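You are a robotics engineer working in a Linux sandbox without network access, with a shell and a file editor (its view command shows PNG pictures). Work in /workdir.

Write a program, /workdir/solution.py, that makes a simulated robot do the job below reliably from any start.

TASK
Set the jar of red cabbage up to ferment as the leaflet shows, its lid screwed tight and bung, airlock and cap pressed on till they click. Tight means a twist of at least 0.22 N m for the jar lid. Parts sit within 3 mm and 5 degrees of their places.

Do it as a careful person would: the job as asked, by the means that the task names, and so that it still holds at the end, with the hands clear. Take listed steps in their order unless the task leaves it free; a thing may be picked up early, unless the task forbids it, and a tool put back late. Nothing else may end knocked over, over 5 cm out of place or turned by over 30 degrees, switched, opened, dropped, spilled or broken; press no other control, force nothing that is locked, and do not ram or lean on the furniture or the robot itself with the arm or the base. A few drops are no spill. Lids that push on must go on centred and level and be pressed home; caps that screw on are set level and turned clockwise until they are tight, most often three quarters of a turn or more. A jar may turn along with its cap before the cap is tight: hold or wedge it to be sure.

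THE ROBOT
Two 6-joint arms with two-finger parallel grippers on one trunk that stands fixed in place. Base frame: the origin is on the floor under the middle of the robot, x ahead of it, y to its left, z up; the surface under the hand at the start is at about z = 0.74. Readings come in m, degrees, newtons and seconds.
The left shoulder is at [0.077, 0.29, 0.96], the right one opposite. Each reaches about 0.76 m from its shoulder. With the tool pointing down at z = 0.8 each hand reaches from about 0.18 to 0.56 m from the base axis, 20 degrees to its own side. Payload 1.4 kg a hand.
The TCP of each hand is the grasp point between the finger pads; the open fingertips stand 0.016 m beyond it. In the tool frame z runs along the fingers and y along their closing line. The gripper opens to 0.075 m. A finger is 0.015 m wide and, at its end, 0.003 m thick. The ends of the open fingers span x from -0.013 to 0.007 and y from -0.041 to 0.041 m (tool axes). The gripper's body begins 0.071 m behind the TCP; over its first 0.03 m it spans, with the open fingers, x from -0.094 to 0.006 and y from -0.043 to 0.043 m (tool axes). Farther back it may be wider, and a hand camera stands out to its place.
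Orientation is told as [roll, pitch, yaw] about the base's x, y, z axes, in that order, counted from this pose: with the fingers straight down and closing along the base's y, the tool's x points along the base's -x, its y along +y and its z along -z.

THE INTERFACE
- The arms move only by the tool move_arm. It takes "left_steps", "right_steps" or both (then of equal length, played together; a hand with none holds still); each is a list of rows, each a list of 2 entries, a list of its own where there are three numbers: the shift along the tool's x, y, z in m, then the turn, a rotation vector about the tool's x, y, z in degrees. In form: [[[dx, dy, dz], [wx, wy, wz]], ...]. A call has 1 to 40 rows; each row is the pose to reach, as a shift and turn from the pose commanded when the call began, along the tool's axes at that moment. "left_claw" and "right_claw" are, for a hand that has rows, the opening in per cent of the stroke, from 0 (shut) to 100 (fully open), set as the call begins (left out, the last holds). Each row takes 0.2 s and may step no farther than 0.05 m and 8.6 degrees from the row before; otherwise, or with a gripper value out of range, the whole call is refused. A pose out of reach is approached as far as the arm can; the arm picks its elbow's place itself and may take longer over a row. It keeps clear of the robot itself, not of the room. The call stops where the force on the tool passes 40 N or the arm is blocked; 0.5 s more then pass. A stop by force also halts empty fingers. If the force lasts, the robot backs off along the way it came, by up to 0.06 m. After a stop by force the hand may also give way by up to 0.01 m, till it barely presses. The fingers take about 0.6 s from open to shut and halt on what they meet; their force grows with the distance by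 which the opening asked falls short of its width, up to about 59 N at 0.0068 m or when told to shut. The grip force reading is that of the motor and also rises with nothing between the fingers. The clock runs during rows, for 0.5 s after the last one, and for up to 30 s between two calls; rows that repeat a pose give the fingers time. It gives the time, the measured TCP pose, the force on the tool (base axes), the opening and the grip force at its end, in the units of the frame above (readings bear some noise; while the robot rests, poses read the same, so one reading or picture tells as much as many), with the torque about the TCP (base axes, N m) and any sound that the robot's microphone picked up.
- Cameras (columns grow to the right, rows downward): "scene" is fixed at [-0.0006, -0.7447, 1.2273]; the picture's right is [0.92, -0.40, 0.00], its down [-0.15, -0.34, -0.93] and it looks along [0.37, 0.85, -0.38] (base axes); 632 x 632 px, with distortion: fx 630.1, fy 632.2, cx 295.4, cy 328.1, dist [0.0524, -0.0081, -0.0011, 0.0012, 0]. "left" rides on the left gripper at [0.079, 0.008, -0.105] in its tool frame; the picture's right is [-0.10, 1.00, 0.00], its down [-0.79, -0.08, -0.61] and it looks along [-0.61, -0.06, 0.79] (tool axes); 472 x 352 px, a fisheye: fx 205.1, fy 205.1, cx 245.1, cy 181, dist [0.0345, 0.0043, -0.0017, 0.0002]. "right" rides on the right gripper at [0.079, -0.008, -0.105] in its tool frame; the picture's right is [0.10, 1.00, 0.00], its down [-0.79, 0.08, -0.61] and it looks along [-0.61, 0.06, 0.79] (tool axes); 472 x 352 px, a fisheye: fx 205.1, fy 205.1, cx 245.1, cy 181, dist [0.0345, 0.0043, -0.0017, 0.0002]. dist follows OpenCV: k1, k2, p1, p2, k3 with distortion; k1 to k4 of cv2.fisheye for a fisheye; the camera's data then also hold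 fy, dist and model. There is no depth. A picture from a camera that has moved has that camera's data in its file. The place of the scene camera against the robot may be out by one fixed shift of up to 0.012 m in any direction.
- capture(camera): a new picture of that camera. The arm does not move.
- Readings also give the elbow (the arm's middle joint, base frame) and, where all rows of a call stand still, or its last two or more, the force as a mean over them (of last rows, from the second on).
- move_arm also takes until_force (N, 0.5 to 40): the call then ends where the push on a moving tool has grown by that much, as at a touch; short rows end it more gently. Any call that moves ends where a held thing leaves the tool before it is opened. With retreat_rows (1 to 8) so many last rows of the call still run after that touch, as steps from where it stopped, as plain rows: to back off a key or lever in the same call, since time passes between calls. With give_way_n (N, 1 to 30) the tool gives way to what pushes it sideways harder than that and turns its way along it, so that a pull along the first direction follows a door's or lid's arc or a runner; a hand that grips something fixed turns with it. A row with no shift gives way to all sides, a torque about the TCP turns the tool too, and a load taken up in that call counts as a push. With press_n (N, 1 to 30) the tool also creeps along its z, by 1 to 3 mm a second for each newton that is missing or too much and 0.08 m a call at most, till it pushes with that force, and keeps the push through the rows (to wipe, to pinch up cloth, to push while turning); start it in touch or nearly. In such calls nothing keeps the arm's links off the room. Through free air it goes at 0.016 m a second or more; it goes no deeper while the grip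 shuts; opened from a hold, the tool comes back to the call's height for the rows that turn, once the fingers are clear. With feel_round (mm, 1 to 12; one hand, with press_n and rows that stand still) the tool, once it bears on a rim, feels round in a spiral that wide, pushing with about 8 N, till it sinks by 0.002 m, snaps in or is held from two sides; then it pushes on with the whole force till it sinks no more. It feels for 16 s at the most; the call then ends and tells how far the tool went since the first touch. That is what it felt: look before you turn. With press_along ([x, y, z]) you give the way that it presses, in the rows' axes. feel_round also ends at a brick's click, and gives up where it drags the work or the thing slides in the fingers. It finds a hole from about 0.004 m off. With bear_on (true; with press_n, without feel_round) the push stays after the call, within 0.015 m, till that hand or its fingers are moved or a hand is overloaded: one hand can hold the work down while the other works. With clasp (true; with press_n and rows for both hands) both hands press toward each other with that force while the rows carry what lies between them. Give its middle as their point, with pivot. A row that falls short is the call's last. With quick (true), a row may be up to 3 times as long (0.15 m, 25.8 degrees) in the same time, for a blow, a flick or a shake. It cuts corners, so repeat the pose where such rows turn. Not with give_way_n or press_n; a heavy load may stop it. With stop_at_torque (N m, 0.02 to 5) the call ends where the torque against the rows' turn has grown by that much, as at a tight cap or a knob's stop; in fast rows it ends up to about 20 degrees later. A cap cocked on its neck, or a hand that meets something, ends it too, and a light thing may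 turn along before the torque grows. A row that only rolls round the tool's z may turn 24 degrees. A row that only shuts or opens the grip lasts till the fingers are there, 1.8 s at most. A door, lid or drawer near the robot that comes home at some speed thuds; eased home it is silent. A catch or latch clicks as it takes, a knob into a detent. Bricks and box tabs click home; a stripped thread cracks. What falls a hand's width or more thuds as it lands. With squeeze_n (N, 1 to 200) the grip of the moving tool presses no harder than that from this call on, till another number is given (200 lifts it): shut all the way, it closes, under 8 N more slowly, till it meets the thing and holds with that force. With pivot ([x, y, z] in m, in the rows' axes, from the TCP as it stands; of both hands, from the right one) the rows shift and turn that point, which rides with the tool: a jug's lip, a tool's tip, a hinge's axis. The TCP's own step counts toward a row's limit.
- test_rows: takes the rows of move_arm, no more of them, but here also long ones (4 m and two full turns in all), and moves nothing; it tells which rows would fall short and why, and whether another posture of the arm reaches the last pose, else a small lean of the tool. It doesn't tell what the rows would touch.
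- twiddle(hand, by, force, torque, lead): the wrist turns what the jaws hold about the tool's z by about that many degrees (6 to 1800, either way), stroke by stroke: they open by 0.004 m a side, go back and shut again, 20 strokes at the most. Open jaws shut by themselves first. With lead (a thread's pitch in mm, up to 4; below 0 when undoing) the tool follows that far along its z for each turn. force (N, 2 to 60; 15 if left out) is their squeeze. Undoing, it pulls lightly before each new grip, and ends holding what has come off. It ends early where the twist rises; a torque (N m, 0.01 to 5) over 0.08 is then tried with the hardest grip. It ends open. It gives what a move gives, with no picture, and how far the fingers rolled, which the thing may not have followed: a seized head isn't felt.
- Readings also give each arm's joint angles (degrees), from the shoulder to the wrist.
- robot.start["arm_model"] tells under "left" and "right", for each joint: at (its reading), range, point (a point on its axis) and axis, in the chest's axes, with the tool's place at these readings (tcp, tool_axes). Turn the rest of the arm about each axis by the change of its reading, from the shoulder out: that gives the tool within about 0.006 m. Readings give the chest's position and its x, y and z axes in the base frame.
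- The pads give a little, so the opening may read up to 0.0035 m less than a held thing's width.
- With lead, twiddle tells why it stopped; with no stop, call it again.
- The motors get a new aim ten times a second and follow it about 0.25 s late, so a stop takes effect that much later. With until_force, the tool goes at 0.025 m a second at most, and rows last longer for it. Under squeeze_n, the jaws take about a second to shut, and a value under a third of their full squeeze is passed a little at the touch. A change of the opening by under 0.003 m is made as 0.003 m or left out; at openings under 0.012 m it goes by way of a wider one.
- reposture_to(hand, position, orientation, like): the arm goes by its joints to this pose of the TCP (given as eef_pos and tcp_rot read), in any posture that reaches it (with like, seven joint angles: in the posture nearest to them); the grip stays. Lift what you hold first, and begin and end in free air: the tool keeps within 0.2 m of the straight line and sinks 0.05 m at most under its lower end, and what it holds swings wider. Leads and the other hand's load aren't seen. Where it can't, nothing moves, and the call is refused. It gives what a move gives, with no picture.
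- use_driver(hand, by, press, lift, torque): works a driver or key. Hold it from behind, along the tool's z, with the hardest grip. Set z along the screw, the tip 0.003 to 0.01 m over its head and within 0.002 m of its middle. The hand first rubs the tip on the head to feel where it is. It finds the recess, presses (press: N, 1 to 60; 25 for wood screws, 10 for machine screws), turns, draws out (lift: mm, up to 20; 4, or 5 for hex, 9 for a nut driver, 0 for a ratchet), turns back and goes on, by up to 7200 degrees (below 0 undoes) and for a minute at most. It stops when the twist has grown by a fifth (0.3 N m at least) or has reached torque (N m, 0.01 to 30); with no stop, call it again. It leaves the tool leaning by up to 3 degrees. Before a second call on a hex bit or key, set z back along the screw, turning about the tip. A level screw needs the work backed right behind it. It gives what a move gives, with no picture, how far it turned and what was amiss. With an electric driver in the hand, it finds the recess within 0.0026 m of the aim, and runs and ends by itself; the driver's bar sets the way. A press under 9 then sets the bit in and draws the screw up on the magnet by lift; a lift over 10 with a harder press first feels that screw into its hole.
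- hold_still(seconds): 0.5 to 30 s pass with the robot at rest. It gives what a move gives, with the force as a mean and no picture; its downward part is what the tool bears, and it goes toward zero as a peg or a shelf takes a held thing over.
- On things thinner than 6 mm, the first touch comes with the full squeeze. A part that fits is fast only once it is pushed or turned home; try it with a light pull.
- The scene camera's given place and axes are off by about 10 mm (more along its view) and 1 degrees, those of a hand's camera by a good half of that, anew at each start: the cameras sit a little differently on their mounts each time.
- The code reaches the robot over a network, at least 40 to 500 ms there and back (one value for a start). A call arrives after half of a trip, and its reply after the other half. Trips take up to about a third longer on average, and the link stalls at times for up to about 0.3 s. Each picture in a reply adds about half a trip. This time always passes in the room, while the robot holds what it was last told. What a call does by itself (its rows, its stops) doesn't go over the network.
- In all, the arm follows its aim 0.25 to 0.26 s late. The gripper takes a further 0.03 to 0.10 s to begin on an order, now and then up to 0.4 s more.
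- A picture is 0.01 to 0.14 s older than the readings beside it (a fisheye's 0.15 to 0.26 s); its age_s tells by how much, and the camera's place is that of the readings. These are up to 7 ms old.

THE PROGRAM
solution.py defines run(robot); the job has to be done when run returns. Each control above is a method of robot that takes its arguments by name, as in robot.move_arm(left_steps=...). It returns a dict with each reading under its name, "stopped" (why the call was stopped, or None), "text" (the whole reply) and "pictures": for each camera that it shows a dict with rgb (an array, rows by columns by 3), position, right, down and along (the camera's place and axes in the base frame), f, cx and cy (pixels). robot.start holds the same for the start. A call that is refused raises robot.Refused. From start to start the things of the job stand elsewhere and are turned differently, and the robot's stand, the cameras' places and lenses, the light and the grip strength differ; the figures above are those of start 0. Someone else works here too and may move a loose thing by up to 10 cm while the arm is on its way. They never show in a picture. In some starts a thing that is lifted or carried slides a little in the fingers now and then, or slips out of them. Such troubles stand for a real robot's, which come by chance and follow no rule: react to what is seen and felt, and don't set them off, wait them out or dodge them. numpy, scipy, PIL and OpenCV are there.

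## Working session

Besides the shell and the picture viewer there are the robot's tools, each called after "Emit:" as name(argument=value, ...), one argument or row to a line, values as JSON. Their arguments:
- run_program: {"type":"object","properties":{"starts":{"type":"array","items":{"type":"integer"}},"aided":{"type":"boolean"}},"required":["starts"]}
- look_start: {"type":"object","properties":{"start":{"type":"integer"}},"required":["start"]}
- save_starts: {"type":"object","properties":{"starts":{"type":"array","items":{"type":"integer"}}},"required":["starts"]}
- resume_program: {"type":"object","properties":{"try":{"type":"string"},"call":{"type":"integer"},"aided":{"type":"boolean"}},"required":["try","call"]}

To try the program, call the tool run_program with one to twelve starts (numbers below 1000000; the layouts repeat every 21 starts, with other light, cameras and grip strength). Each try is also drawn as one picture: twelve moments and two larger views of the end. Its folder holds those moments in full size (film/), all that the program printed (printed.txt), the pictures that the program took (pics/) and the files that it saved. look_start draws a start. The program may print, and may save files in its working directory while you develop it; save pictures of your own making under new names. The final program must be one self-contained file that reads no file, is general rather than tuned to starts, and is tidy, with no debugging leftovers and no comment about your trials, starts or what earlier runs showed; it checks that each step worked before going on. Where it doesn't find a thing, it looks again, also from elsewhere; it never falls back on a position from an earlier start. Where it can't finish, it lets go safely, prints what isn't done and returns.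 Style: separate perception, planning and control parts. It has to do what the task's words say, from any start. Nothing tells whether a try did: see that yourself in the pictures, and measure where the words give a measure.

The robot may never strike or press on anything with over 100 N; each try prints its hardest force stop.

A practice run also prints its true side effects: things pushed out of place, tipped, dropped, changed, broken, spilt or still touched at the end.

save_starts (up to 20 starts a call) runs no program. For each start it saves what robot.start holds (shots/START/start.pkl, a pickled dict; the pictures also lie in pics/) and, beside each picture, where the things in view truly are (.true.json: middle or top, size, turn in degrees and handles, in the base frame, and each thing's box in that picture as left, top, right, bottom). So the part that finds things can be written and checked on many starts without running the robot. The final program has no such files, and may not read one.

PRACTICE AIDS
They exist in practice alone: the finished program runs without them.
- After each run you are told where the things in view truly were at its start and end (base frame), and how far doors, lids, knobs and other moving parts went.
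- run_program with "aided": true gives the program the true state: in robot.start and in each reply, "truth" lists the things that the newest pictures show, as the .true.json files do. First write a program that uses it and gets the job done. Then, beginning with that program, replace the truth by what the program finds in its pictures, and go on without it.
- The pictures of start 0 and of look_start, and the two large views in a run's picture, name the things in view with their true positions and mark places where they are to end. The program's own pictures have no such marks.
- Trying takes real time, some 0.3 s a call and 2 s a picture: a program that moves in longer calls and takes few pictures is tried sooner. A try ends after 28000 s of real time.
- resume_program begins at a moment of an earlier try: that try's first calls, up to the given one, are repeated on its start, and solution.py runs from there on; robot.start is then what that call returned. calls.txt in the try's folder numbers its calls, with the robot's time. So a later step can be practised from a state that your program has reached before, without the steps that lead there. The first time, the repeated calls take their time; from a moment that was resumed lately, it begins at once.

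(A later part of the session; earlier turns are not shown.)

```bash
cd /workdir; cat src/30_planning.py
```

```text
# =============================================================================
# Planning: clearances, grasps and paths
# =============================================================================

# Spheres in the tool (x, y, z, radius) that cover a finger, with y counted from its pad, and the hand.
FINGER_SPHERES = MM * np.array([
    (4, 1.5, 13, 3), (-3, 1.5, 13, 3), (3, 2.5, 3, 4), (-12, 2, 3, 4), (2, 4, -10, 5), (-10, 3, -10, 5),
    (-22, 2, -10, 5), (0, 7, -24, 8), (-15, 5, -24, 8), (-32, 3, -24, 8), (-3, 11, -40, 13),
    (-22, 8, -40, 12), (-42, 5, -38, 11), (-60, 4, -42, 11), (-80, 3, -48, 11), (-4, 13, -54, 16),
    (-30, 10, -54, 15), (-55, 6, -54, 13)])
HAND_SPHERES = MM * np.array(
    [(x, y, -76, 22) for x in (-10, -44, -78) for y in (-28, 0, 28)]
    + [(-44, 0, z, 38) for z in (-105, -140, -175)]
    + [(88, -8, -117, 25), (88, 8, -117, 25), (55, 0, -125, 15), (20, 0, -125, 15)])
LINK_RADII = MM * np.array([50, 50, 55, 55, 50, 50, 50, 50, 45, 45])

BEAM = (np.array([-0.10, -0.485, 0.83]), np.array([0.16, 0.485, 0.90]))
NECK_RADIUS, JAR_HEIGHT = 0.043, 0.15
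TRANSIT_GAP = 0.02

# The point of the tool that is put on a thing's axis, and the end of the shut fingers.
GRASP_POINT, FINGERTIP = np.array([0.001, 0.0, 0.008]), np.array([0.001, 0.0, 0.016])

# How a thing is gripped: height of the grasp, width there, squeeze (N).
Grip = namedtuple("Grip", "height width squeeze")
GRIPS = {
    "grid": Grip(0.036, 0.011, 25), "weight": Grip(0.0135, 0.054, 30),
    "lid": Grip(0.029, 0.046, 40), "bung": Grip(0.0275, 0.028, 25),
    "airlock": Grip(0.055, 0.034, 25), "float": Grip(0.033, 0.022, 15),
    "cap": Grip(0.0135, 0.042, 20),
}

# Where a thing is tugged: the height on its axis and the width there; a hole has none.
HANDLES = {"grid": (0.028, 0.011), "weight": (0.016, 0), "lid": (0.033, 0), "bung": (0.024, 0.028),
           "airlock": (0.009, 0.008), "float": (0.028, 0.022), "cap": (0.011, 0.042)}
HOOK_GAP = 0.005
Tug = namedtuple("Tug", "side hand opening twist")

HEADINGS = np.arange(-180, 180, 10) * DEG
TILTS = np.arange(-140, 141, 5) * DEG
ROLLS = np.array([0, -10, 10, -18, 18, -24, 24, -28, 28, -32, 32]) * DEG


def open_width(kind, T):
    return GRIPS[kind].width + 2 * (0.005 if is_lying(T) else 0.008)


def hand_on(kind, heading, tilt):
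    """Pose of the tool, in a thing's own axes, that grips it with this heading and tilt."""
    R = hand_rotation(heading, tilt)
    return pose(R, UP * GRIPS[kind].height - R @ GRASP_POINT)


def robot_spheres(world, side, q, opening, load=np.zeros((0, 4))):
    """Centres and radii of spheres that cover an arm, its hand and what that holds."""
    finger = FINGER_SPHERES + [0, opening / 2, 0, 0]
    spheres = np.vstack([finger, finger * [1, -1, 1, 1], HAND_SPHERES, load])
    tool = world.tool(side, q)
    hand = spheres[:, :3] @ np.swapaxes(tool[..., :3, :3], -1, -2) + tool[..., None, :3, 3]
    _, points, axes = arm_chain(side, q + world.joint_errors(side, q))
    _, shoulder, elbow, wrist, palm, _ = np.moveaxis(points + world.errors[side][10:13], -2, 0)
    links = ([shoulder + share * (elbow - shoulder) for share in (0.5, 0.75, 1)]
             + [elbow + share * (wrist - elbow) for share in (0.25, 0.5, 0.75, 1)]
             + [(wrist + palm) / 2, palm, palm + 0.062 * axes[..., 4, :]])
    return np.concatenate([hand, np.stack(links, -2)], -2), np.r_[spheres[:, 3], LINK_RADII]


def load_spheres(kind, T):
    """Small spheres on the rims of a thing at pose T."""
    points = np.vstack([rim_points(radius, z, 10)[0] for radius, bottom, top in SHAPES[kind] for z in (bottom, top)])
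    return np.c_[carry(T, points), np.full(len(points), 1 * MM)]


def ring_distance(points, inner, outer, bottom, top):
    radius = np.hypot(points[..., 0], points[..., 1])
    across = np.maximum(inner - radius, radius - outer)
    along = np.maximum(bottom - points[..., 2], points[..., 2] - top)
    return np.hypot(np.maximum(across, 0), np.maximum(along, 0)) + np.minimum(np.maximum(across, along), 0)


def solid_rings(kind):
    if kind == "jar":
        return [(NECK_RADIUS, radius_of("jar"), 0.0, JAR_HEIGHT), (-1, NECK_RADIUS, 0.0, height_of("cabbage"))]
    if kind == "stand":
        return [(-1, 0.042, 0.0, height_of("stand"))]
    return [(-1, radius, bottom, top) for radius, bottom, top in SHAPES[kind]]


class Room:
    """What one arm has to keep clear of. moved gives things other poses; None takes them away."""

    def __init__(self, world, side, opening, q=None, moved=None, laden=True):
        self.world, self.side, self.opening, self.margin = world, side, opening, 0.0
        poses = {name: thing.pose for name, thing in world.things.items() if thing.holder is None}
        poses.update(moved or {})
        self.solids = [(inverse(T), solid_rings(world.things[name].kind))
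                       for name, T in poses.items() if T is not None]
        self.load = np.vstack([np.zeros((0, 4))] + [load_spheres(thing.kind, thing.pose)
                              for thing in world.things.values() if laden and thing.holder == side])
        other = other_side(side)
        self.other_arm = robot_spheres(world, other, PARKED[other] if q is None else q[other], STROKE)

    def solid_gaps(self, points):
        """The distance of each point from the nearest thing that stands on the table."""
        gaps = [np.full(points.shape[:-1], 1.0)]
        for back, rings in self.solids:
            local = carry(back, points)
            gaps += [ring_distance(local, *ring) for ring in rings]
        if self.world.leaflet is not None:
            x, y, z = np.moveaxis(carry(inverse(self.world.leaflet), points), -1, 0)
            gaps.append(np.max([(LEAFLET_LEAN * z - x) / np.hypot(1, LEAFLET_LEAN), x - 0.2,
                                np.abs(y) - LEAFLET_WIDTH / 2, z - LEAFLET_HEIGHT], 0) - 0.012)
        return np.min(gaps, 0)

    def clearance(self, q):
        """The least gap between the arm and the room for each row of joint readings."""
        centres, radii = robot_spheres(self.world, self.side, np.atleast_2d(q), self.opening, self.load)
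        gaps = [centres[..., 2] - TABLE_Z, length(centres - np.clip(centres, *BEAM)), self.solid_gaps(centres)]
        gaps += [ring_distance(centres - base, -1, 0.06, -0.07, 0.03) for base in ARM_BASE.values()]
        gap = (np.min(gaps, 0) - radii).min(-1)
        others, other_radii = self.other_arm
        near = length(centres - others.mean(0)).min(-1) < 0.45
        apart = length(centres[near][:, ::2, None] - others[::2]) - radii[::2, None] - other_radii[::2]
        gap[near] = np.minimum(gap[near], apart.min((1, 2), initial=1) - 0.03)
        return gap - self.margin

    def strain(self, T, lifts=(0.0,)):
        """How awkward each tool pose is, also when raised by each lift; infinite if it can't be had."""
        flat = T.reshape(-1, 4, 4)
        cost = np.zeros(len(flat))
        for lift in lifts:
            rows = np.flatnonzero(np.isfinite(cost))
            q = self.world.joints_for(self.side, shifted(flat[rows], lift * UP))
            slack, gap = joint_room(q), np.zeros(len(rows))
            if (slack > 0).any():
                gap[slack > 0] = self.clearance(q[slack > 0])
            each = (np.exp(-np.maximum(slack, 0) / (5 * DEG)) + np.exp(-np.maximum(gap, 0) / (2 * MM))
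                    + 0.15 * q[:, 4] ** 2 + 0.04 * q[:, 5] ** 2)
            cost[rows] = np.where(gap > 0, np.maximum(cost[rows], each), np.inf)
        return cost.reshape(T.shape[:-2])


def grasp_options(kind, T):
    """Tool poses that grip a thing at T, one row for each of the TILTS.

    A lying thing may also be taken from somewhat aside, with less depth to stay clear of the table.
    """
    if not is_lying(T):
        return T @ hand_on(kind, HEADINGS, TILTS[:, None])
    rolls = np.r_[ROLLS, ROLLS]
    headings = heading_of(T[2, :2]) + rolls + np.repeat([0, np.pi], len(ROLLS))
    return T @ hand_on(kind, headings, TILTS[:, None]) @ pose(p=np.outer(-0.007 * np.abs(rolls), UP))


def pick_lift(kind, T):
    """How far over its grasp the hand stops to look at a thing."""
    return 0.035 + (height_of(kind) - GRIPS[kind].height if is_upright(T) else radius_of(kind))


def pick_strains(world, side, name, T):
    """For each of the TILTS, the easiest way to pick a thing from T or put it there, and its strain."""
    kind = world.things[name].kind
    options = grasp_options(kind, T)
    lift = pick_lift(kind, T)
    room = Room(world, side, open_width(kind, T), moved={name: T}, laden=False)
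    strain = room.strain(options, (0, lift / 3, lift)) + 4 * options[..., 2, 1] ** 2
    best = strain.argmin(1)
    return options[np.arange(len(best)), best], strain.min(1)


def place_strains(world, side, name, seat, lifts):
    """For each of the TILTS, the strain of bringing a thing to its seat with the best heading."""
    kind = world.things[name].kind
    room = Room(world, side, GRIPS[kind].width + 2 * RELEASE_PLAY, moved={name: None}, laden=False)
    return room.strain(grasp_options(kind, seat), lifts).min(1) + 0.25 * np.minimum(np.abs(TILTS), 1.2) ** 2


RELEASE_PLAY, KNOB_OPENING = 0.003, 0.062
Pick = namedtuple("Pick", "side hand relay")


def plan_pick(world, name, seat, lifts, sides=SIDES):
    """How to pick a thing up so that it can go to its seat, if need be by way of a place on the table."""
    here = world.things[name].pose
    picks = {side: pick_strains(world, side, name, here) for side in sides}
    places = {side: place_strains(world, side, name, seat, lifts) for side in SIDES}
    best, plan = np.inf, None
    for side, (hands, strain) in picks.items():
        total = strain + places[side]
        if total.min() < best:
            best, plan = total.min(), Pick(side, hands[total.argmin()], None)
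    if best < RELAY_STRAIN or not any(np.isfinite(strain).any() for _, strain in picks.values()):
        return plan
    for spot in relay_spots(world, name):
        there = {side: pick_strains(world, side, name, spot)[1] for side in SIDES}
        onward = min((there[side] + places[side]).min() for side in SIDES)
        for side, (hands, strain) in picks.items():
            first = strain + there[side] + 0.25 * np.minimum(np.abs(TILTS), 1.2) ** 2
            if 0.3 * first.min() + onward + RELAY_COST < best:
                best, plan = 0.3 * first.min() + onward + RELAY_COST, Pick(side, hands[first.argmin()], spot)
    return plan


RELAY_STRAIN, RELAY_COST = 1.8, 0.6


def footprint(kind):
    return 0.07 if kind == "jar" else 0.05 if kind == "stand" else np.hypot(radius_of(kind), height_of(kind) / 2)


def elbow_room(world, name, places):
    """The gap that a thing would leave to its nearest neighbour at each place."""
    gaps = [length(places - middle_of(thing.kind, thing.pose)[:2]) - footprint(thing.kind)
            for other, thing in world.things.items() if other != name and thing.holder is None]
    return np.min(gaps, 0) - footprint(world.things[name].kind)


def free_places(world, name):
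    """Places on the table's middle, the roomiest first, where a thing can be put down for a while."""
    top = cv2.morphologyEx(world.free_table.astype(np.uint8), cv2.MORPH_CLOSE, np.ones((15, 15), np.uint8))
    cells = np.dstack([MAP_X, MAP_Y])
    room = np.minimum(cv2.distanceTransform(top, cv2.DIST_L2, 5) * MAP_STEP - 0.06, elbow_room(world, name, cells))
    room[(MAP_X < 0.24) | (MAP_X > 0.56) | (np.abs(MAP_Y) > 0.4)] = 0
    places = []
    while len(places) < 10 and room.max() > 0.015:
        places.append(cells[np.unravel_index(room.argmax(), room.shape)])
        room[length(cells - places[-1]) < 0.07] = 0
    return places


def relay_spots(world, name):
    thing = world.things[name]
    for place in free_places(world, name):
        if not is_lying(thing.pose):
            yield pose(thing.pose[:3, :3], np.r_[place, thing.pose[2, 3]])
        else:
            for base in ARM_BASE.values():
                for turn in (-0.7, 0, 0.7):
                    yield lying(thing.kind, place, heading_of(place - base[:2]) + turn)


def tug_holds(world, side, name):
    """Tool poses that hook into a thing's hole or pinch it, not always squarely; their opening and strains."""
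    T = world.things[name].pose
    height, width = HANDLES[world.things[name].kind]
    handle, away = carry(T, UP * height), outward(side, T)
    turn, tilt, roll = (values.ravel() * DEG for values in np.mgrid[-45:46:15, 15:76:3, -110:111:10])
    R = hand_rotation(heading_of(away) + turn, tilt) @ rot_z(roll)
    if width:
        hands, opening, strain = pose(R, handle - R @ GRASP_POINT), width + 0.032, 3 * (R[:, :, 1] @ T[:3, 2]) ** 2
    else:
        hands, opening, strain = pose(R, handle + HOOK_GAP * (UP + 0.6 * away) - R @ FINGERTIP), 0.0, tilt ** 2
    strain += Room(world, side, opening).strain(hands, (0, 0.015, 0.04))
    easiest = [index for index in strain.argsort()[:100] if np.isfinite(strain[index])]
    return hands[easiest], opening, strain[easiest]


def plan_tug(world, name):
    """How the fingertips can pull a thing over the table, and turn a lying one, so that it is easier to grip."""
    thing = world.things[name]
    body = load_spheres(thing.kind, thing.pose)[:, :3]
    best, plan = np.inf, None
    for side in SIDES:
        hands, opening, strain = tug_holds(world, side, name)
        room = Room(world, side, opening, moved={name: None})
        least_gap = min(room.solid_gaps(body).min() - 3 * MM, 0.008)
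        directions = rot_z(np.arange(-75, 76, 25) * DEG) @ -outward(side, thing.pose) if len(hands) else ()
        turns = (-0.7, 0, 0.7) if is_lying(thing.pose) else (0,)
        for direction, distance, turn in product(directions, (0.03, 0.06, 0.09), turns):
            twist = np.r_[distance * direction, turn * UP]
            paths = np.array([nudged(hands, share * twist) for share in (0.25, 0.5, 0.75, 1)])
            strains = strain + room.strain(paths).max(0)
            hand, moves = hands[strains.argmin()], paths[:, strains.argmin()] @ inverse(hands[strains.argmin()])
            if np.isfinite(strains.min()) and all(room.solid_gaps(carry(T, body)).min() > least_gap for T in moves):
                end = moves[-1] @ thing.pose
                grip = min(pick_strains(world, arm, name, end)[1].min() for arm in SIDES)
                cost = strains.min() + min(grip, 5) + 15 * min(length(end[:3, 3] - ARM_BASE[arm]) for arm in SIDES)
                if cost < best:
                    best, plan = cost, Tug(side, hand, opening, twist)
    return plan


def plan_place(room, in_hand, seat, lifts):
    """The easiest tool pose that puts a held thing on its seat, turned any way about its axis."""
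    spins = np.arange(-180, 180, 2 if is_lying(seat) else 5) * DEG
    options = seat @ pose(rot_z(spins)) @ inverse(in_hand)
    strain = room.strain(options, lifts) + 3 * np.abs(options[:, 2, 1])
    return options[strain.argmin()] if np.isfinite(strain.min()) else None


def plan_press(world, name):
    """The arm and the tool pose that grip a fitted part as steeply as can be, to press on it hard."""
    options = [(strain + 3 * tilt ** 2, side, hand) for side in SIDES
               for tilt, hand, strain in zip(TILTS, *pick_strains(world, side, name, world.things[name].pose))]
    cost, side, hand = min(options, key=lambda option: option[0])
    return Pick(side, hand, None) if np.isfinite(cost) else None


Stroke = namedtuple("Stroke", "side tilt first last")


def plan_stroke(world, lid):
    """A long, easy clockwise stroke on the knob of the lid at this pose, from a first to a last heading."""
    best, plan = 0.0, None
    tilts = np.arange(0, 66, 5) * DEG
    for side in SIDES:
        headings = heading_of(outward(side, lid)) + np.arange(-90, 91, 5) * DEG
        room = Room(world, side, KNOB_OPENING, moved={"lid": lid})
        for tilt, row in zip(tilts, room.strain(lid @ hand_on("lid", headings, tilts[:, None]), (0, 0.016))):
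            for count in range(4, 26):
                worst = np.lib.stride_tricks.sliding_window_view(row, count + 1).max(1)
                merit = count / (1 + worst.min() + tilt ** 2) ** 2
                if merit > best:
                    best, plan = merit, Stroke(side, tilt, headings[worst.argmin() + count], headings[worst.argmin()])
    return plan


def plan_view(room, point, across, below):
    """A tool pose from which the hand's camera sees a point from close by, at right angles to across.

    The picture is also to show the jar's near side, down to so far below the point.
    """
    distance, heading, dip, bearing = np.meshgrid((0.17, 0.21, 0.26, 0.32, 0.4), HEADINGS,
                                                  np.array([5, 20, 35]) * DEG, np.array([10, 22, 34]) * DEG)
    sight = hand_rotation(heading, np.pi / 2 - dip)[..., 2]
    R = hand_rotation(heading, np.pi / 2 - dip - bearing)
    options = pose(R, point - distance[..., None] * sight - R @ room.world.mounts[room.side][:3, 3])
    lowest_dip = np.arctan2(distance * np.sin(dip) + below, distance * np.cos(dip) - radius_of("jar"))
    room.margin = 0.03
    cost = (room.strain(options) + 6 * distance + 2 * (dip - 20 * DEG) ** 2 + 2 * np.cos(heading - across) ** 2
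            + (lowest_dip - dip - bearing > 6 * DEG))
    return options.reshape(-1, 4, 4)[cost.argmin()] if np.isfinite(cost.min()) else None


def joint_line(start, goal, step):
    count = max(1, int(np.ceil(np.abs(goal - start).max() / step)))
    return start + np.outer(np.arange(1, count + 1) / count, goal - start)


def plan_path(room, start, goal):
    """Corners of a clear path in joint space, the goal included; None if none is found."""
    ends = np.array([start, goal])
    end_gaps, end_tools = room.clearance(ends), room.world.tool(room.side, ends)

    def is_clear(a, b):
        q = joint_line(a, b, 1.5 * DEG)
        away = length(forward(room.side, q)[:, None, :3, 3] - forward(room.side, ends)[:, :3, 3])
        needed = np.minimum((end_gaps - 2 * MM + 0.15 * away).min(1), TRANSIT_GAP)
        return np.all(room.clearance(q) > needed)

    if is_clear(start, goal):
        return [goal]
    random = np.random.default_rng(0)
    raised = [room.world.joints_for(room.side, shifted(end_tools, UP * lift)) for lift in (0.03, 0.06, 0.12, 0.2)]
    for count, scatter in ((150, 0.15), (400, 0.4)):
        between = start + random.uniform(-0.1, 1.1, (count, 1)) * (goal - start)
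        nodes = np.vstack(raised + [between + random.normal(0, scatter, (count, 6))])
        nodes = nodes[joint_room(nodes) > 0]
        nodes = np.vstack([ends, nodes[room.clearance(nodes) > TRANSIT_GAP]])
        costs = length((nodes[:, None] - nodes) * [1.5, 1.5, 1.2, 0.8, 0.6, 0.3]) + 0.1
        checked = set()
        for _ in range(300):
            previous = dijkstra(costs, indices=1, return_predecessors=True)[1]
            if previous[0] < 0:
                break
            route = [0]
            while route[-1] != 1:
                route.append(previous[route[-1]])
            for a, b in set(zip(route, route[1:])) - checked:
                checked.add((a, b))
                if not is_clear(nodes[a], nodes[b]):
                    costs[a, b] = costs[b, a] = 0
            if all(costs[a, b] for a, b in zip(route, route[1:])):
                return list(nodes[route[1:]])
    return None
```

```bash
cd /workdir; cat src/40_control.py; cat src/28_survey.py
```

```text
# =============================================================================
# Control: moving, gripping and looking
# =============================================================================


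class Trouble(Exception):
    """Something did not go as planned; the step may be tried anew."""


def read_pose(reply, side):
    R = Rotation.from_euler("xyz", reply[side + "_tcp_rot"], degrees=True).as_matrix()
    return pose(R @ FINGERS_DOWN, reply[side + "_eef_pos"])


def as_row(T):
    return [T[:3, 3].tolist(), (rot_vector(T[:3, :3]) / DEG).tolist()]


STILL = as_row(np.eye(4))

# How far each joint gives under a torque (rad per N m): in its motor, which is read, and beyond it.
MOTOR_GIVE = np.array([0.1, 0.1, 0.1, 4.0, 4.0, 5.0]) * DEG
LINK_GIVE = np.array([0.04, 0.05, 0.18, 0.4, 0.8, 0.5]) * DEG

# The arm counts as blocked once its command leads it by 0.1 m. A push that leans a little outward
# bends the wrist less, so that more force is to be had within that lead.
LONGEST_LEAD = 0.093
PRESS_LEAN = 0.12


class Rig:
    """The robot's arms and cameras. The tool poses that it takes and gives are true ones, as estimated."""

    def __init__(self, robot, world):
        self.robot, self.world = robot, world
        self.opening = dict.fromkeys(SIDES, STROKE)
        self.white, self.sounds = {}, ""
        self._note(robot.start)
        self.aim = dict(self.read)
        self.given_mounts = {side: inverse(self.read[side]) @ View(robot.start["pictures"][side]).given_pose
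                             for side in SIDES}

    def _note(self, reply):
        self.reply = reply
        self.sounds += str(reply.get("heard") or "")
        self.read = {side: read_pose(reply, side) for side in SIDES}
        self.q = {side: solve_joints(side, self.read[side]) for side in SIDES}

    def tool(self, side):
        return self.world.tool(side, self.q[side])

    def pose_of(self, name):
        return self.world.pose_of(name, self.q)

    def width(self, side):
        return self.reply[side + "_grip_width"]

    def force(self, side):
        return np.array(self.reply.get(side + "_mean force", self.reply[side + "_force"]))

    def room(self, side, **options):
        return Room(self.world, side, max(self.opening[side], self.width(side)), self.q, **options)

    def moment_of(self, pictures):
        views = {}
        for camera, picture in pictures.items():
            view = views[camera] = View(picture)
            if camera in SIDES:
                self.read[camera] = view.given_pose @ inverse(self.given_mounts[camera])
                self.q[camera] = solve_joints(camera, self.read[camera])
            white = view.table_colour()
            if white is not None:
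                self.white[camera] = white
            view.balance(self.white.get(camera, np.array([200.0, 190.0, 165.0])))
        return Moment(dict(self.q), views)

    def capture(self, *cameras):
        return self.moment_of({camera: self.robot.capture(camera=camera)["pictures"][camera] for camera in cameras})

    def command(self, side, rows, opening=None, **options):
        """One call of move_arm."""
        if opening is not None:
            self.opening[side] = opening
            options[side + "_claw"] = float(np.clip(100 * opening / STROKE, 0, 100))
        try:
            self._note(self.robot.move_arm(**{side + "_steps": rows}, **options))
        except self.robot.Refused as refusal:
            raise Trouble(f"a move of the {side} arm was refused: {refusal}") from refusal
        if self.reply["stopped"]:
            self.aim[side] = self.read[side]
            raise Trouble(f"the {side} arm was stopped: {self.reply['stopped']}")

    def lead(self, side, path, rest=2, opening=None):
        """Command rows of joint readings and rest at the last one, even if a load holds the arm back."""
        tools = forward(side, np.array(list(path) + [path[-1]] * rest))
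        for chunk in np.array_split(tools, -(-len(tools) // 40)):
            self.command(side, [as_row(T) for T in inverse(self.aim[side]) @ chunk], opening)
            self.aim[side], opening = chunk[-1], None

    def way_to(self, side, goal):
        return list(joint_line(solve_joints(side, self.aim[side]), goal, 3 * DEG))

    def relax(self, side):
        """Stop pushing on anything."""
        self.lead(side, self.way_to(side, self.q[side]))

    def follow(self, side, path, **options):
        """Run through rows of joint readings in free air. Later moves make up for how the arm trails."""
        self.lead(side, path, **options)
        lag = twist_between(self.aim[side], self.read[side])
        self.aim[side] = nudged(self.aim[side], lag / 2 if length(lag[:3]) < 8 * MM else lag)
        if length(lag[:3]) > 0.03:
            raise Trouble(f"the {side} arm didn't get where it should")

    def line(self, side, goal, step=0.012, **options):
        """Move the tool straight to a pose."""
        start = self.tool(side)
        twist = twist_between(start, goal)
        count = int(max(length(twist[:3]) / step, length(twist[3:]) / (3 * DEG))) + 1
        poses = np.array([nudged(start, twist * (i + 1) / count) for i in range(count)])
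        self.follow(side, self.world.joints_for(side, poses), **options)

    def settle(self, side, goal, tolerance=0.6 * MM, point=GRASP_POINT):
        """Move to a pose close by, and again while friction leaves a point of the tool off sideways."""
        for _ in range(5):
            self.line(side, goal)
            if length((carry(self.tool(side), point) - carry(goal, point))[:2]) < tolerance:
                break

    def travel(self, side, goal, opening=None):
        """Go to joint readings by a way that is clear of the room."""
        room = self.room(side)
        room.opening = max(room.opening, opening or 0)
        corners = plan_path(room, self.q[side], goal)
        if corners is None:
            raise Trouble(f"no clear way for the {side} arm")
        path = [self.q[side]]
        for corner in corners:
            tools = forward(side, joint_line(path[-1], corner, 1 * DEG))
            steps = np.array([twist_between(a, b) for a, b in zip(tools, tools[1:])] + [np.zeros(6)])
            fastest = max(length(steps[:, :3]).max() / 0.035, length(steps[:, 3:]).max() / (7 * DEG), 1 / 6)
            path += list(joint_line(path[-1], corner, 1 * DEG / fastest)) + [corner]
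        self.follow(side, path[1:], opening=opening)

    def go(self, side, T, opening=None):
        self.travel(side, self.world.joints_for(side, T), opening)

    def park(self, side):
        if np.abs(self.q[side] - PARKED[side]).max() > 2 * DEG:
            self.travel(side, PARKED[side])

    def loaded_joints(self, side, T, point, force):
        """Joints to command so that a point of the tool at T exerts a force."""
        q = self.world.joints_for(side, T)
        return q + (MOTOR_GIVE + LINK_GIVE) * load_torques(side, q, point, force)

    def press(self, side, point, most, travel):
        """Push a point of the tool down, ever harder, till something snaps home.

        The soft joints are led ahead by what they will give. Ends unloaded; returns the force reached.
        """
        start, idle = self.tool(side), self.force(side)
        way = PRESS_LEAN * outward(side, start) - UP
        torques = load_torques(side, self.q[side], point, way)
        give = load_torques(side, self.q[side], point, -UP) @ ((MOTOR_GIVE + LINK_GIVE) * torques)
        sunk, force, felt, trim = 0.0, 0.0, np.zeros(3), np.zeros(3)
        while not self.snapped() and felt[2] < most and force < most + 8 and sunk < travel:
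            force += min(2.5, (3 * MM if force < 2 else 6 * MM) / max(give, 1e-4))
            goal = self.loaded_joints(side, shifted(start, -sunk * UP), point, force * way + trim)
            if length((forward(side, goal) - self.read[side])[:3, 3]) > LONGEST_LEAD:
                break
            self.lead(side, self.way_to(side, goal))
            felt = self.force(side) - idle
            bent = LINK_GIVE * torques * np.clip(felt[2], 0, force)
            depth = (carry(start, point) - carry(self.world.tool(side, self.q[side] - bent), point))[2]
            force, sunk = max(force - (depth - sunk) / max(give, 5e-4), 0), depth
            aside = felt + felt[2] * way
            if felt[2] > 3 and length(aside) > 1:
                trim = np.clip(trim + 0.4 * (aside - unit(aside)), -6, 6)
        self.lead(side, self.way_to(side, self.world.joints_for(side, shifted(start, -sunk * UP))))
        return felt[2]

    def snapped(self):
        return "snap" in self.sounds or "click" in self.sounds

    def shut(self, side, squeeze):
        self.command(side, [STILL] * 3, 0.0, squeeze_n=squeeze)
        return self.width(side)

    def open(self, side, opening):
        self.command(side, [STILL] * 2, opening)


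PARTS = ("grid", "weight 1", "weight 2", "lid", "bung", "airlock", "float", "cap")
MAP_STEP = 0.01
MAP_X, MAP_Y = np.meshgrid(np.arange(0.0, 1.1, MAP_STEP), np.arange(-0.8, 0.8, MAP_STEP), indexing="ij")
LEAFLET_WIDTH, LEAFLET_HEIGHT, LEAFLET_LEAN = 0.42, 0.265, 0.53


def best_places(sightings, count, radius):
    """The places on the table that most pictures agree on, from one list of blobs for each picture."""
    places = np.array([blob.place[:2] for blobs in sightings for blob in blobs]).reshape(-1, 2)
    votes = np.array([np.exp(-np.log(blob.size / 0.9) ** 2 / 0.15) for blobs in sightings for blob in blobs])
    found = []
    while len(found) < count and len(places):
        closeness = np.exp(-((places[:, None] - places) ** 2).sum(2) / radius ** 2) * votes
        best = closeness[np.argmax(closeness.sum(1))]
        if best.sum() < 1.2:
            break
        found.append(best @ places / best.sum())
        keep = np.linalg.norm(places - found[-1], axis=1) > min(1.5 * radius, 0.07)
        places, votes = places[keep], votes[keep]
    return found


def build_map(world, moments):
    """Find the things that stand on the table, and calibrate the arms with them."""
    views = [view for moment in moments for view in moment.views.values()]
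    names = [name for name in ("jar", "stand") + PARTS if name != "airlock"]
    for radius, tolerances in ((0.05, (25, 10, 4)), (0.02, (6, 3))):
        for moment in moments:
            world.aim_views(moment)
        blobs = {kind: {view: find_blobs(view, kind) for view in views} for kind in map(blob_kind, names)}
        world.things = {}
        for kind, sightings in blobs.items():
            group = [name for name in names if blob_kind(name) == kind]
            for name, place in zip(group, best_places(sightings.values(), len(group), radius)):
                world.put(name, standing(place), spread(50, 0.2, 0.1))

        def measure(moment, camera, local, tolerance):
            view, terms = moment.views[camera], {}
            for name, T in local.items():
                expected = view.pixels_of(carry(T, UP * blob_height(blob_kind(name))))
                pixels = [blob.pixel for blob in blobs[blob_kind(name)][view]]
                if pixels:
                    pixel = min(pixels, key=lambda p: np.linalg.norm(p - expected))
                    terms[name] = blob_equations(view, name, pixel, tolerance * view.focal[0] / 205)
            return terms

        world.absorb(moments, measure, tolerances, keep=False)
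    world.observe(moments)
    world.leaflet = find_leaflet(views)
    world.free_table = table_map(views)


def find_on_table(world, name, views):
    """The resting pose of a thing that best fits the patches of its colour; None if none does."""
    kind = blob_kind(name)
    taken = [middle_of(thing.kind, thing.pose)[:2] for other, thing in world.things.items()
             if other != name and thing.holder is None and thing.kind in LOOKALIKES.get(kind, ())]
    sightings = {view: [blob for blob in find_blobs(view, kind, 0.45, 1.7)
                        if all(length(blob.place[:2] - place) > 0.035 for place in taken)] for view in views}
    best, found = 0.45, None
    for place in best_places(sightings.values(), 2, 0.02):
        patches = [(view, blob) for view, blobs in sightings.items() for blob in blobs
                   if length(blob.place[:2] - place) < 0.025]
        patches = sorted(patches, key=lambda patch: -patch[1].region.sum())[:5]
        for T, likelihood in resting_poses(kind, place) if patches else ():
            T, score = match_patches(kind, T, patches)
            if score * likelihood > best:
                best, found = score * likelihood, T
    return found


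LOOKALIKES = {"airlock": ("weight", "grid"), "weight": ("weight",), "grid": ("airlock",), "lid": ("jar",)}


def resting_poses(kind, place):
    """The ways in which a thing may rest at a place, each with a weight for how likely it is."""
    if kind != "airlock":
        yield standing(place), 1.0
    if kind in ("bung", "airlock", "lid"):
        yield pose(rot_x(np.pi), np.r_[place, TABLE_Z + height_of(kind)]), 0.93
    if kind in ("bung", "airlock", "float", "cap", "weight"):
        for yaw in np.arange(0, 360 if len(SHAPES[kind]) > 1 else 180, 12) * DEG:
            yield lying(kind, place, yaw), 1.0 if kind == "airlock" else 0.93


def match_patches(kind, T, patches):
    """Slide a pose over the table till its silhouettes lie on the patches; also how well they then agree."""
    shifts, height = [], TABLE_Z + blob_height(kind)
    for view, blob in patches:
        rows, columns = np.nonzero(silhouette(view, kind, T))
        if len(rows):
            shifts.append(blob.place - view.on_plane([columns.mean(), rows.mean()], height))
    T = shifted(T, np.median(shifts, 0))
    shapes = [(silhouette(view, kind, T) & ~view.robot, blob.region) for view, blob in patches]
    return T, np.mean([(shape & region).sum() / (shape | region).sum() for shape, region in shapes])


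def map_layer(view, image, z):
    return view.sample(image, view.project(np.dstack([MAP_X, MAP_Y, np.full(MAP_X.shape, z)])))


def table_map(views):
    """For each cell of the map, whether it is table top."""
    table = sum(map_layer(view, view.table, TABLE_Z) for view in views)
    other = sum(map_layer(view, ~view.table & ~view.robot, TABLE_Z) for view in views)
    return table > 0.5 * other + 0.5


def find_leaflet(views):
    """Pose of the middle of the leaflet's lower edge, with x pointing to its back; None if it isn't seen."""
    papers = [cv2.morphologyEx(view.mask("paper").astype(np.uint8), cv2.MORPH_OPEN, np.ones((3, 3))) > 0
              for view in views]
    layers = {}
    for height in (-0.02, 0.015, 0.07, 0.13, 0.19, 0.245):
        votes = [map_layer(view, paper, TABLE_Z + height) - map_layer(view, view.table, TABLE_Z + height)
                 for view, paper in zip(views, papers)]
        layers[height] = (np.mean(votes, 0) * np.sign(height)).astype(np.float32)
    best = (0.0, None)
    along = np.linspace(-0.5, 0.5, 40) * (LEAFLET_WIDTH - 0.02)
    for yaw in np.arange(-90, 91, 3) * DEG:
        score = 0
        for height, layer in layers.items():
            face = np.c_[np.full(40, height * LEAFLET_LEAN), along] @ rot_z(yaw)[:2, :2].T
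            kernel = np.zeros((61, 61), np.float32)
            np.add.at(kernel, tuple(np.round(face / MAP_STEP).astype(int).T + 30), 1 / 40)
            score = score + cv2.filter2D(layer, -1, kernel, borderType=cv2.BORDER_CONSTANT)
        cell = np.unravel_index(np.argmax(score), score.shape)
        if score[cell] > best[0]:
            best = (score[cell], pose(rot_z(yaw), (MAP_X[cell], MAP_Y[cell], TABLE_Z)))
    return best[1]
```

```bash
cd /workdir; cat src/25_world.py
```

```text
# An arm's errors: joint offsets, give under its own weight, shift of its base, nudge of its tool.
ARM_ERROR_MEAN = np.r_[np.zeros(6), np.array([0.04, 0.1, 0.4, 0.8]) * DEG, np.zeros(9)]
ARM_ERROR_SPREAD = np.r_[np.array([0.6, 1, 2, 3, 1, 2.5]) * DEG, np.array([0.06, 0.3, 0.5, 0.7]) * DEG,
                         np.array([15, 2.5, 5]) * MM, [0.7 * MM] * 3, [0.3 * DEG] * 3]
PLAY_SPREAD = np.repeat([0.7 * MM, 0.15 * DEG], 3)
IN_HAND_SPREAD = np.r_[np.array([1, 0.3, 1]) * MM, np.array([0.4, 1.5, 0.4]) * DEG]
DEPTH_SPREAD = 2.5 * MM
SLIDES, SLIDE_TURNS = np.arange(-9, 10) * MM, np.arange(-14, 15, 2) * DEG
EDGE_SLACK = {"cabbage": 0.6, "airlock": 0.4, "sunk float": 0.4, "grid": 0.25, "jar": 0.25}
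SHAPE_SLACK, HELD_GIVE = 0.15 * MM, 1.0
FOUND_SHARE = {"cabbage": 0.25, "airlock": 0.3, "sunk float": 0.3}
SCENE_SPREAD = np.repeat([12 * MM, 1 * DEG], 3)


def spread(across, height, tilt_degrees, yaw_degrees=0.01):
    """Standard deviations of a pose, from millimetres and degrees."""
    return np.r_[np.array([across, across, height]) * MM,
                 np.array([tilt_degrees, tilt_degrees, yaw_degrees]) * DEG]


def spread_on_table(T, across):
    """Standard deviations of the pose T of a thing that rests on the table; lying, it may be turned."""
    return spread(across, 0.3, 0.3, 1.5 * across if is_lying(T) else 0.01)


class Thing:
    """A thing of the job. Its pose is in the base frame, or in the tool of the hand that holds it.

    looks names the outlines by which it is measured in pictures.
    """

    def __init__(self, kind, T):
        self.kind, self.pose, self.holder = kind, T, None
        self.looks = {"jar": ("cabbage", "jar"), "stand": ()}.get(kind, (kind,))


class Moment:
    """Pictures taken while both arms stood still at the joint readings q."""

    def __init__(self, q, views):
        self.q, self.views = q, views
        self.seen, self.counts = {}, {}

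    def shares(self, name, cameras=SIDES):
        """For each outline of a thing: its kind, how many of its points were in sight and how many were found."""
        return [(kind, *counts) for (camera, other, kind), counts in self.counts.items()
                if other == name and camera in cameras]

    def shows(self, name, cameras=SIDES):
        return any(found >= max(15, FOUND_SHARE.get(kind, 0.45) * expected)
                   for kind, expected, found in self.shares(name, cameras))

    def misses(self, name):
        """Whether the pictures should have shown a thing well, and don't."""
        expected, found = np.sum([(0, 0)] + [share[1:] for share in self.shares(name)], 0)
        return expected > 60 and found < 0.1 * expected


class World:
    """Estimates of the things' poses and of the robot's own errors, with one joint covariance."""

    def __init__(self):
        self.errors = {side: ARM_ERROR_MEAN.copy() for side in SIDES}
        self.play = {side: np.zeros(6) for side in SIDES}
        self.mounts, self.things, self.slots = {}, {}, {}
        self.scene_error = np.zeros(6)
        self.covariance = np.zeros((0, 0))
        self.leaflet, self.free_table = None, None
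        for side in SIDES:
            self._reset_slot(side, ARM_ERROR_SPREAD)
        self._reset_slot("scene", SCENE_SPREAD)

    def _reset_slot(self, name, deviations):
        if name not in self.slots:
            self.slots[name] = np.arange(len(deviations)) + len(self.covariance)
            self.covariance = np.pad(self.covariance, (0, len(deviations)))
        slot = self.slots[name]
        self.covariance[slot, :] = self.covariance[:, slot] = 0
        self.covariance[slot, slot] = deviations ** 2

    def put(self, name, T, deviations, holder=None):
        """Forget what was known about a thing's pose and start from T."""
        thing = self.things.setdefault(name, Thing(name.split()[0], T))
        thing.pose, thing.holder = T, holder
        self._reset_slot(name, deviations)

    def loosen(self, name, deviations, height=0.0):
        """Allow for a shift of a thing and a turn about the point of its axis at this height."""
        lever = np.eye(6)
        lever[:3, 3:] = skew(height * self.things[name].pose[:3, 2])
        self.covariance[np.ix_(self.slots[name], self.slots[name])] += lever * deviations ** 2 @ lever.T

    def grip(self, name, side, q, height):
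        """A thing is now in a hand, whose pads have centred it and set it square."""
        T = inverse(self.tool(side, q[side])) @ self.things[name].pose
        held_point = carry(T, UP * height) * [1, 0, 1]
        R = swing(T[:3, 2], T[:3, 2] * [1, 0, 1]) @ T[:3, :3]
        self.put(name, pose(R, held_point - height * R[:, 2]), np.full(6, 1e-4), side)
        self.loosen(name, IN_HAND_SPREAD, height)
        slot = self.slots[name][:3]
        self.covariance[np.ix_(slot, slot)] += np.outer(*[DEPTH_SPREAD * self.sight_line(side)] * 2)

    def let_go(self, name, q, deviations, rest=None):
        """A thing has left the hand; rest is the pose whose height and turn it has settled in."""
        T = self.pose_of(name, q)
        self.put(name, T if rest is None else pose(rest[:3, :3], np.r_[T[:2, 3], rest[2, 3]]), deviations)

    def attach(self, name, base, height, deviations):
        """A thing now stands on the axis of another one, at this height over the table."""
        self.put(name, standing(self.things[base].pose[:2, 3], TABLE_Z + height), deviations)
        own, other = self.slots[name][:2], self.slots[base][:2]
        self.covariance[own, :] += self.covariance[other, :]
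        self.covariance[:, own] += self.covariance[:, other]

    def slide(self, names, deviation, shift=0.0):
        """Some things have moved together, by shift give or take a sideways deviation."""
        for name in names:
            self.things[name].pose = shifted(self.things[name].pose, shift)
        for axis in (0, 1):
            slots = [self.slots[name][axis] for name in names]
            self.covariance[np.ix_(slots, slots)] += deviation ** 2

    def set_looks(self, name, *looks):
        self.things[name].looks = looks

    def held_by(self, side):
        return next((name for name, thing in self.things.items() if thing.holder == side), None)

    def doubt(self, name):
        return np.sqrt(np.diag(self.covariance)[self.slots[name]])

    def joint_errors(self, side, q):
        errors = self.errors[side]
        return errors[:6] + np.r_[0, errors[6:10], 0] * gravity_torques(side, q)

    def tool(self, side, q):
        """True pose of the tool when the joints read q."""
        errors = self.errors[side]
        T = forward(side, q + self.joint_errors(side, q)) @ nudged(np.eye(4), errors[13:])
        return nudged(shifted(T, errors[10:13]), self.play[side])

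    def joints_for(self, side, T):
        """Joint readings at which the tool is truly at T."""
        errors = self.errors[side]
        T = shifted(nudged(T, -self.play[side]), -errors[10:13]) @ inverse(nudged(np.eye(4), errors[13:]))
        q = true_q = solve_joints(side, T)
        for _ in range(3):
            q = true_q - self.joint_errors(side, q)
        straight = true_q[..., 2:3] < STRAIGHT_ELBOW - 5 * DEG
        return np.where(straight, true_q, q)

    def pose_of(self, name, q):
        thing = self.things[name]
        return thing.pose if thing.holder is None else self.tool(thing.holder, q[thing.holder]) @ thing.pose

    def aim_views(self, moment):
        """Give each picture of a moment the pose that the present estimates say it has."""
        for camera, view in moment.views.items():
            if camera == "scene":
                view.pose = nudged(view.given_pose, self.scene_error)
            else:
                view.pose = self.tool(camera, moment.q[camera]) @ self.mounts[camera]

    def absorb(self, moments, measure, reaches, keep=True):
        """Fit the estimates to what measure(moment, camera, poses, reach) finds in the pictures.

        measure returns {name: function of the thing's pose in the camera giving normal equations}.
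        The pictures are measured anew for each reach. With keep false the covariance stays as it was.
        """
        size = len(self.covariance)
        prior = np.zeros((size + 12 * len(moments),) * 2)
        scale = np.sqrt(np.diag(self.covariance))
        prior[:size, :size] = np.linalg.inv(self.covariance / np.outer(scale, scale)) / np.outer(scale, scale)
        prior[size:, size:] = np.diag(np.tile(PLAY_SPREAD, 2 * len(moments)) ** -2.0)
        before = (dict(self.errors), self.scene_error, {n: t.pose for n, t in self.things.items()})
        plays = size + np.arange(12 * len(moments)).reshape(-1, 2, 6)
        x = np.zeros(len(prior))
        for reach in reaches:
            slopes = [{side: self._tool_slopes(side, m.q[side]) for side in SIDES} for m in moments]
            terms = {}
            for _ in range(3):
                H, g = prior.copy(), prior @ x
                for i, moment in enumerate(moments):
                    self.play = dict(zip(SIDES, x[plays[i]]))
                    self.aim_views(moment)
                    tools = {side: self.tool(side, moment.q[side]) for side in SIDES}
                    poses = {name: thing.pose if thing.holder is None else tools[thing.holder] @ thing.pose
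                             for name, thing in self.things.items()}
                    for camera, view in moment.views.items():
                        local = {name: inverse(view.pose) @ T for name, T in poses.items()}
                        if (i, camera) not in terms:
                            terms[i, camera] = measure(moment, camera, local, reach)
                        for name, equations in terms[i, camera].items():
                            A = self._pose_slopes(name, poses[name], camera, view, tools, slopes[i], plays[i], len(x))
                            information, pull = equations(local[name])
                            H += A.T @ information @ A
                            g += A.T @ pull
                x = x - np.linalg.solve(H, g)
                self._apply(before, x)
        for i, moment in enumerate(moments):
            self.play = dict(zip(SIDES, x[plays[i]]))
            self.aim_views(moment)
        if keep:
            scale = np.sqrt(np.diag(H))
            self.covariance = (np.linalg.inv(H / np.outer(scale, scale)) / np.outer(scale, scale))[:size, :size]

    def _apply(self, before, x):
        errors, scene_error, poses = before
        self.errors = {side: errors[side] + x[self.slots[side]] for side in SIDES}
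        self.scene_error = scene_error + x[self.slots["scene"]]
        for name, thing in self.things.items():
            thing.pose = nudged(poses[name], x[self.slots[name]])

    def _tool_slopes(self, side, q):
        """How the true tool pose is nudged by each of the arm's errors."""
        tool, joints = forward(side, q + self.errors[side][:6]), jacobian(side, q + self.errors[side][:6])
        give = (joints * gravity_torques(side, q))[:, 1:5]
        return np.c_[joints, give, np.eye(6)[:, :3], np.kron(np.eye(2), tool[:3, :3])]

    def _pose_slopes(self, name, T, camera, view, tools, slopes, plays, size):
        """How a thing's pose in a camera is nudged by each unknown."""
        def lever(origin):
            return np.block([[np.eye(3), -skew(T[:3, 3] - origin)], [np.zeros((3, 3)), np.eye(3)]])

        A = np.zeros((6, size))
        holder = self.things[name].holder
        A[:, self.slots[name]] = np.kron(np.eye(2), tools[holder][:3, :3] if holder else np.eye(3))
        for side, sign in ((holder, 1), (camera, -1)):
            if side == "scene":
                A[:, self.slots[side]] = -lever(view.pose[:3, 3])
            elif side is not None:
                A[:, self.slots[side]] += sign * lever(tools[side][:3, 3]) @ slopes[side]
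                A[:, plays[SIDES.index(side)]] += sign * lever(tools[side][:3, 3])
        return np.kron(np.eye(2), view.pose[:3, :3].T) @ A

    def observe(self, moments, reaches=(12, 6, 3, 2)):
        """Refine everything from the outlines in the pictures; each moment keeps what it showed."""
        def measure(moment, camera, local, reach):
            view, terms = moment.views[camera], {}
            for name, T in local.items():
                thing, sightings = self.things[name], []
                own_reach, give = (min(reach, 3), HELD_GIVE) if thing.holder == camera else (reach, 0.0)
                for kind in thing.looks:
                    search = EdgeSearch(view, kind, T, own_reach, self._screens(name, kind, local), own_reach <= 3)
                    expected, found = moment.counts[camera, name, kind] = search.counts
                    edges = search.edges()
                    if len(edges.points) >= 10 and (found > 0.2 * expected or thing.holder):
                        sightings.append((kind, edges))
                moment.seen[camera, name] = sightings
                if sightings:
                    terms[name] = outline_equations(view, sightings, own_reach, give)
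            return terms

        self.absorb(moments, measure, reaches)

    def follow_slide(self, name, view, height):
        """Find how a held thing has slid and turned about the point of its axis at this height, if at all.

        A slide along the camera's line of sight hardly shows, so that is only allowed for.
        """
        thing = self.things[name]
        back, sight = inverse(self.mounts[thing.holder]), self.sight_line(thing.holder)
        aside, depth, turn = (values.ravel() for values in np.meshgrid(SLIDES, SLIDES[::3], SLIDE_TURNS))
        extents = np.hypot(aside, 0.04 * turn)
        shifts, turns = np.outer(aside, np.cross(sight, [0, 1, 0])), np.outer(turn, [0, 1, 0])
        slid = 0.0
        for _ in range(3):
            twists = np.c_[shifts + np.cross(height * thing.pose[:3, 2], turns), turns]
            search = EdgeSearch(view, thing.kind, back @ thing.pose, 18, by_contrast=True)
            slopes = edge_slopes(view, search.expected, back @ thing.pose) @ np.kron(np.eye(2), back[:3, :3])
            support = search.support(twists @ slopes.T + np.outer(depth, slopes[:, :3] @ sight))
            best = np.argmax(support - 0.1 * (extents > 0.1 * MM) - 0.012 * np.hypot(extents, depth) / MM)
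            if extents[best] < 0.1 * MM:
                break
            thing.pose, slid = nudged(thing.pose, twists[best]), slid + extents[best]
        self.loosen(name, IN_HAND_SPREAD * (0.3 + min(slid / MM, 3)), height)

    def sight_line(self, side):
        """The direction, in the tool, in which a hand's camera sees what the fingers hold."""
        return unit(self.mounts[side][:3, 3] * [-1, 0, -1])

    def has_moved(self, name, moment):
        """Whether a picture bears out some other place of a thing on the table far better than the present one."""
        view = next(iter(moment.views.values()))
        local = {other: inverse(view.pose) @ self.pose_of(other, moment.q) for other in self.things}

        def support(x, y):
            local[name] = inverse(view.pose) @ shifted(self.things[name].pose, (x, y, 0))
            return sum(EdgeSearch(view, kind, local[name], 5, self._screens(name, kind, local)).counts[1]
                       for kind in self.things[name].looks)

        steps = np.arange(-0.1, 0.101, 0.01)
        return max(support(x, y) for x in steps for y in steps) > 1.6 * support(0, 0) + 10

    def _screens(self, name, kind, local):
        """Shapes and poses of the things that may hide a thing from the camera, and from how far behind it.

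        One of the same colour hides its outline from behind as well.
        """
        middle = middle_of(kind, local[name])
        for other, T in local.items():
            other_kind = blob_kind(other)
            if (other == name and kind != "jar") or (kind == "sunk float" and other == "airlock"):
                continue
            centre = middle_of(other_kind, T)
            if angle_between(centre, middle) < 0.08 / length(centre) + 0.08 / length(middle):
                yield SHAPES[other_kind], T, -2 * MM
                if other != name and COLOURS[self.things[other].kind][0] == COLOURS[kind][0]:
                    yield np.add(SHAPES[self.things[other].kind], np.array([2, -2, 2]) * MM), T, 1.0


def outline_equations(view, sightings, reach, give):
    def equations(T):
        shape_slack = SHAPE_SLACK * view.focal[0] / length(T[:3, 3])
        parts = [edge_information(view, edges, T, reach / 2.5, np.hypot(EDGE_SLACK.get(kind, 0.15), shape_slack), give)
                 for kind, edges in sightings]
        return sum(part[0] for part in parts), sum(part[1] for part in parts)
    return equations




def blob_equations(view, name, pixel, tolerance):
    """Normal equations that draw the middle of a thing to a pixel."""
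    kind = blob_kind(name)
    edges = Edges(np.tile(UP * blob_height(kind), (2, 1)), np.tile(pixel, (2, 1)), np.eye(2))
    return lambda T: edge_information(view, edges, T, tolerance)


def blob_kind(name):
    return "cabbage" if name == "jar" else name.split()[0]
```

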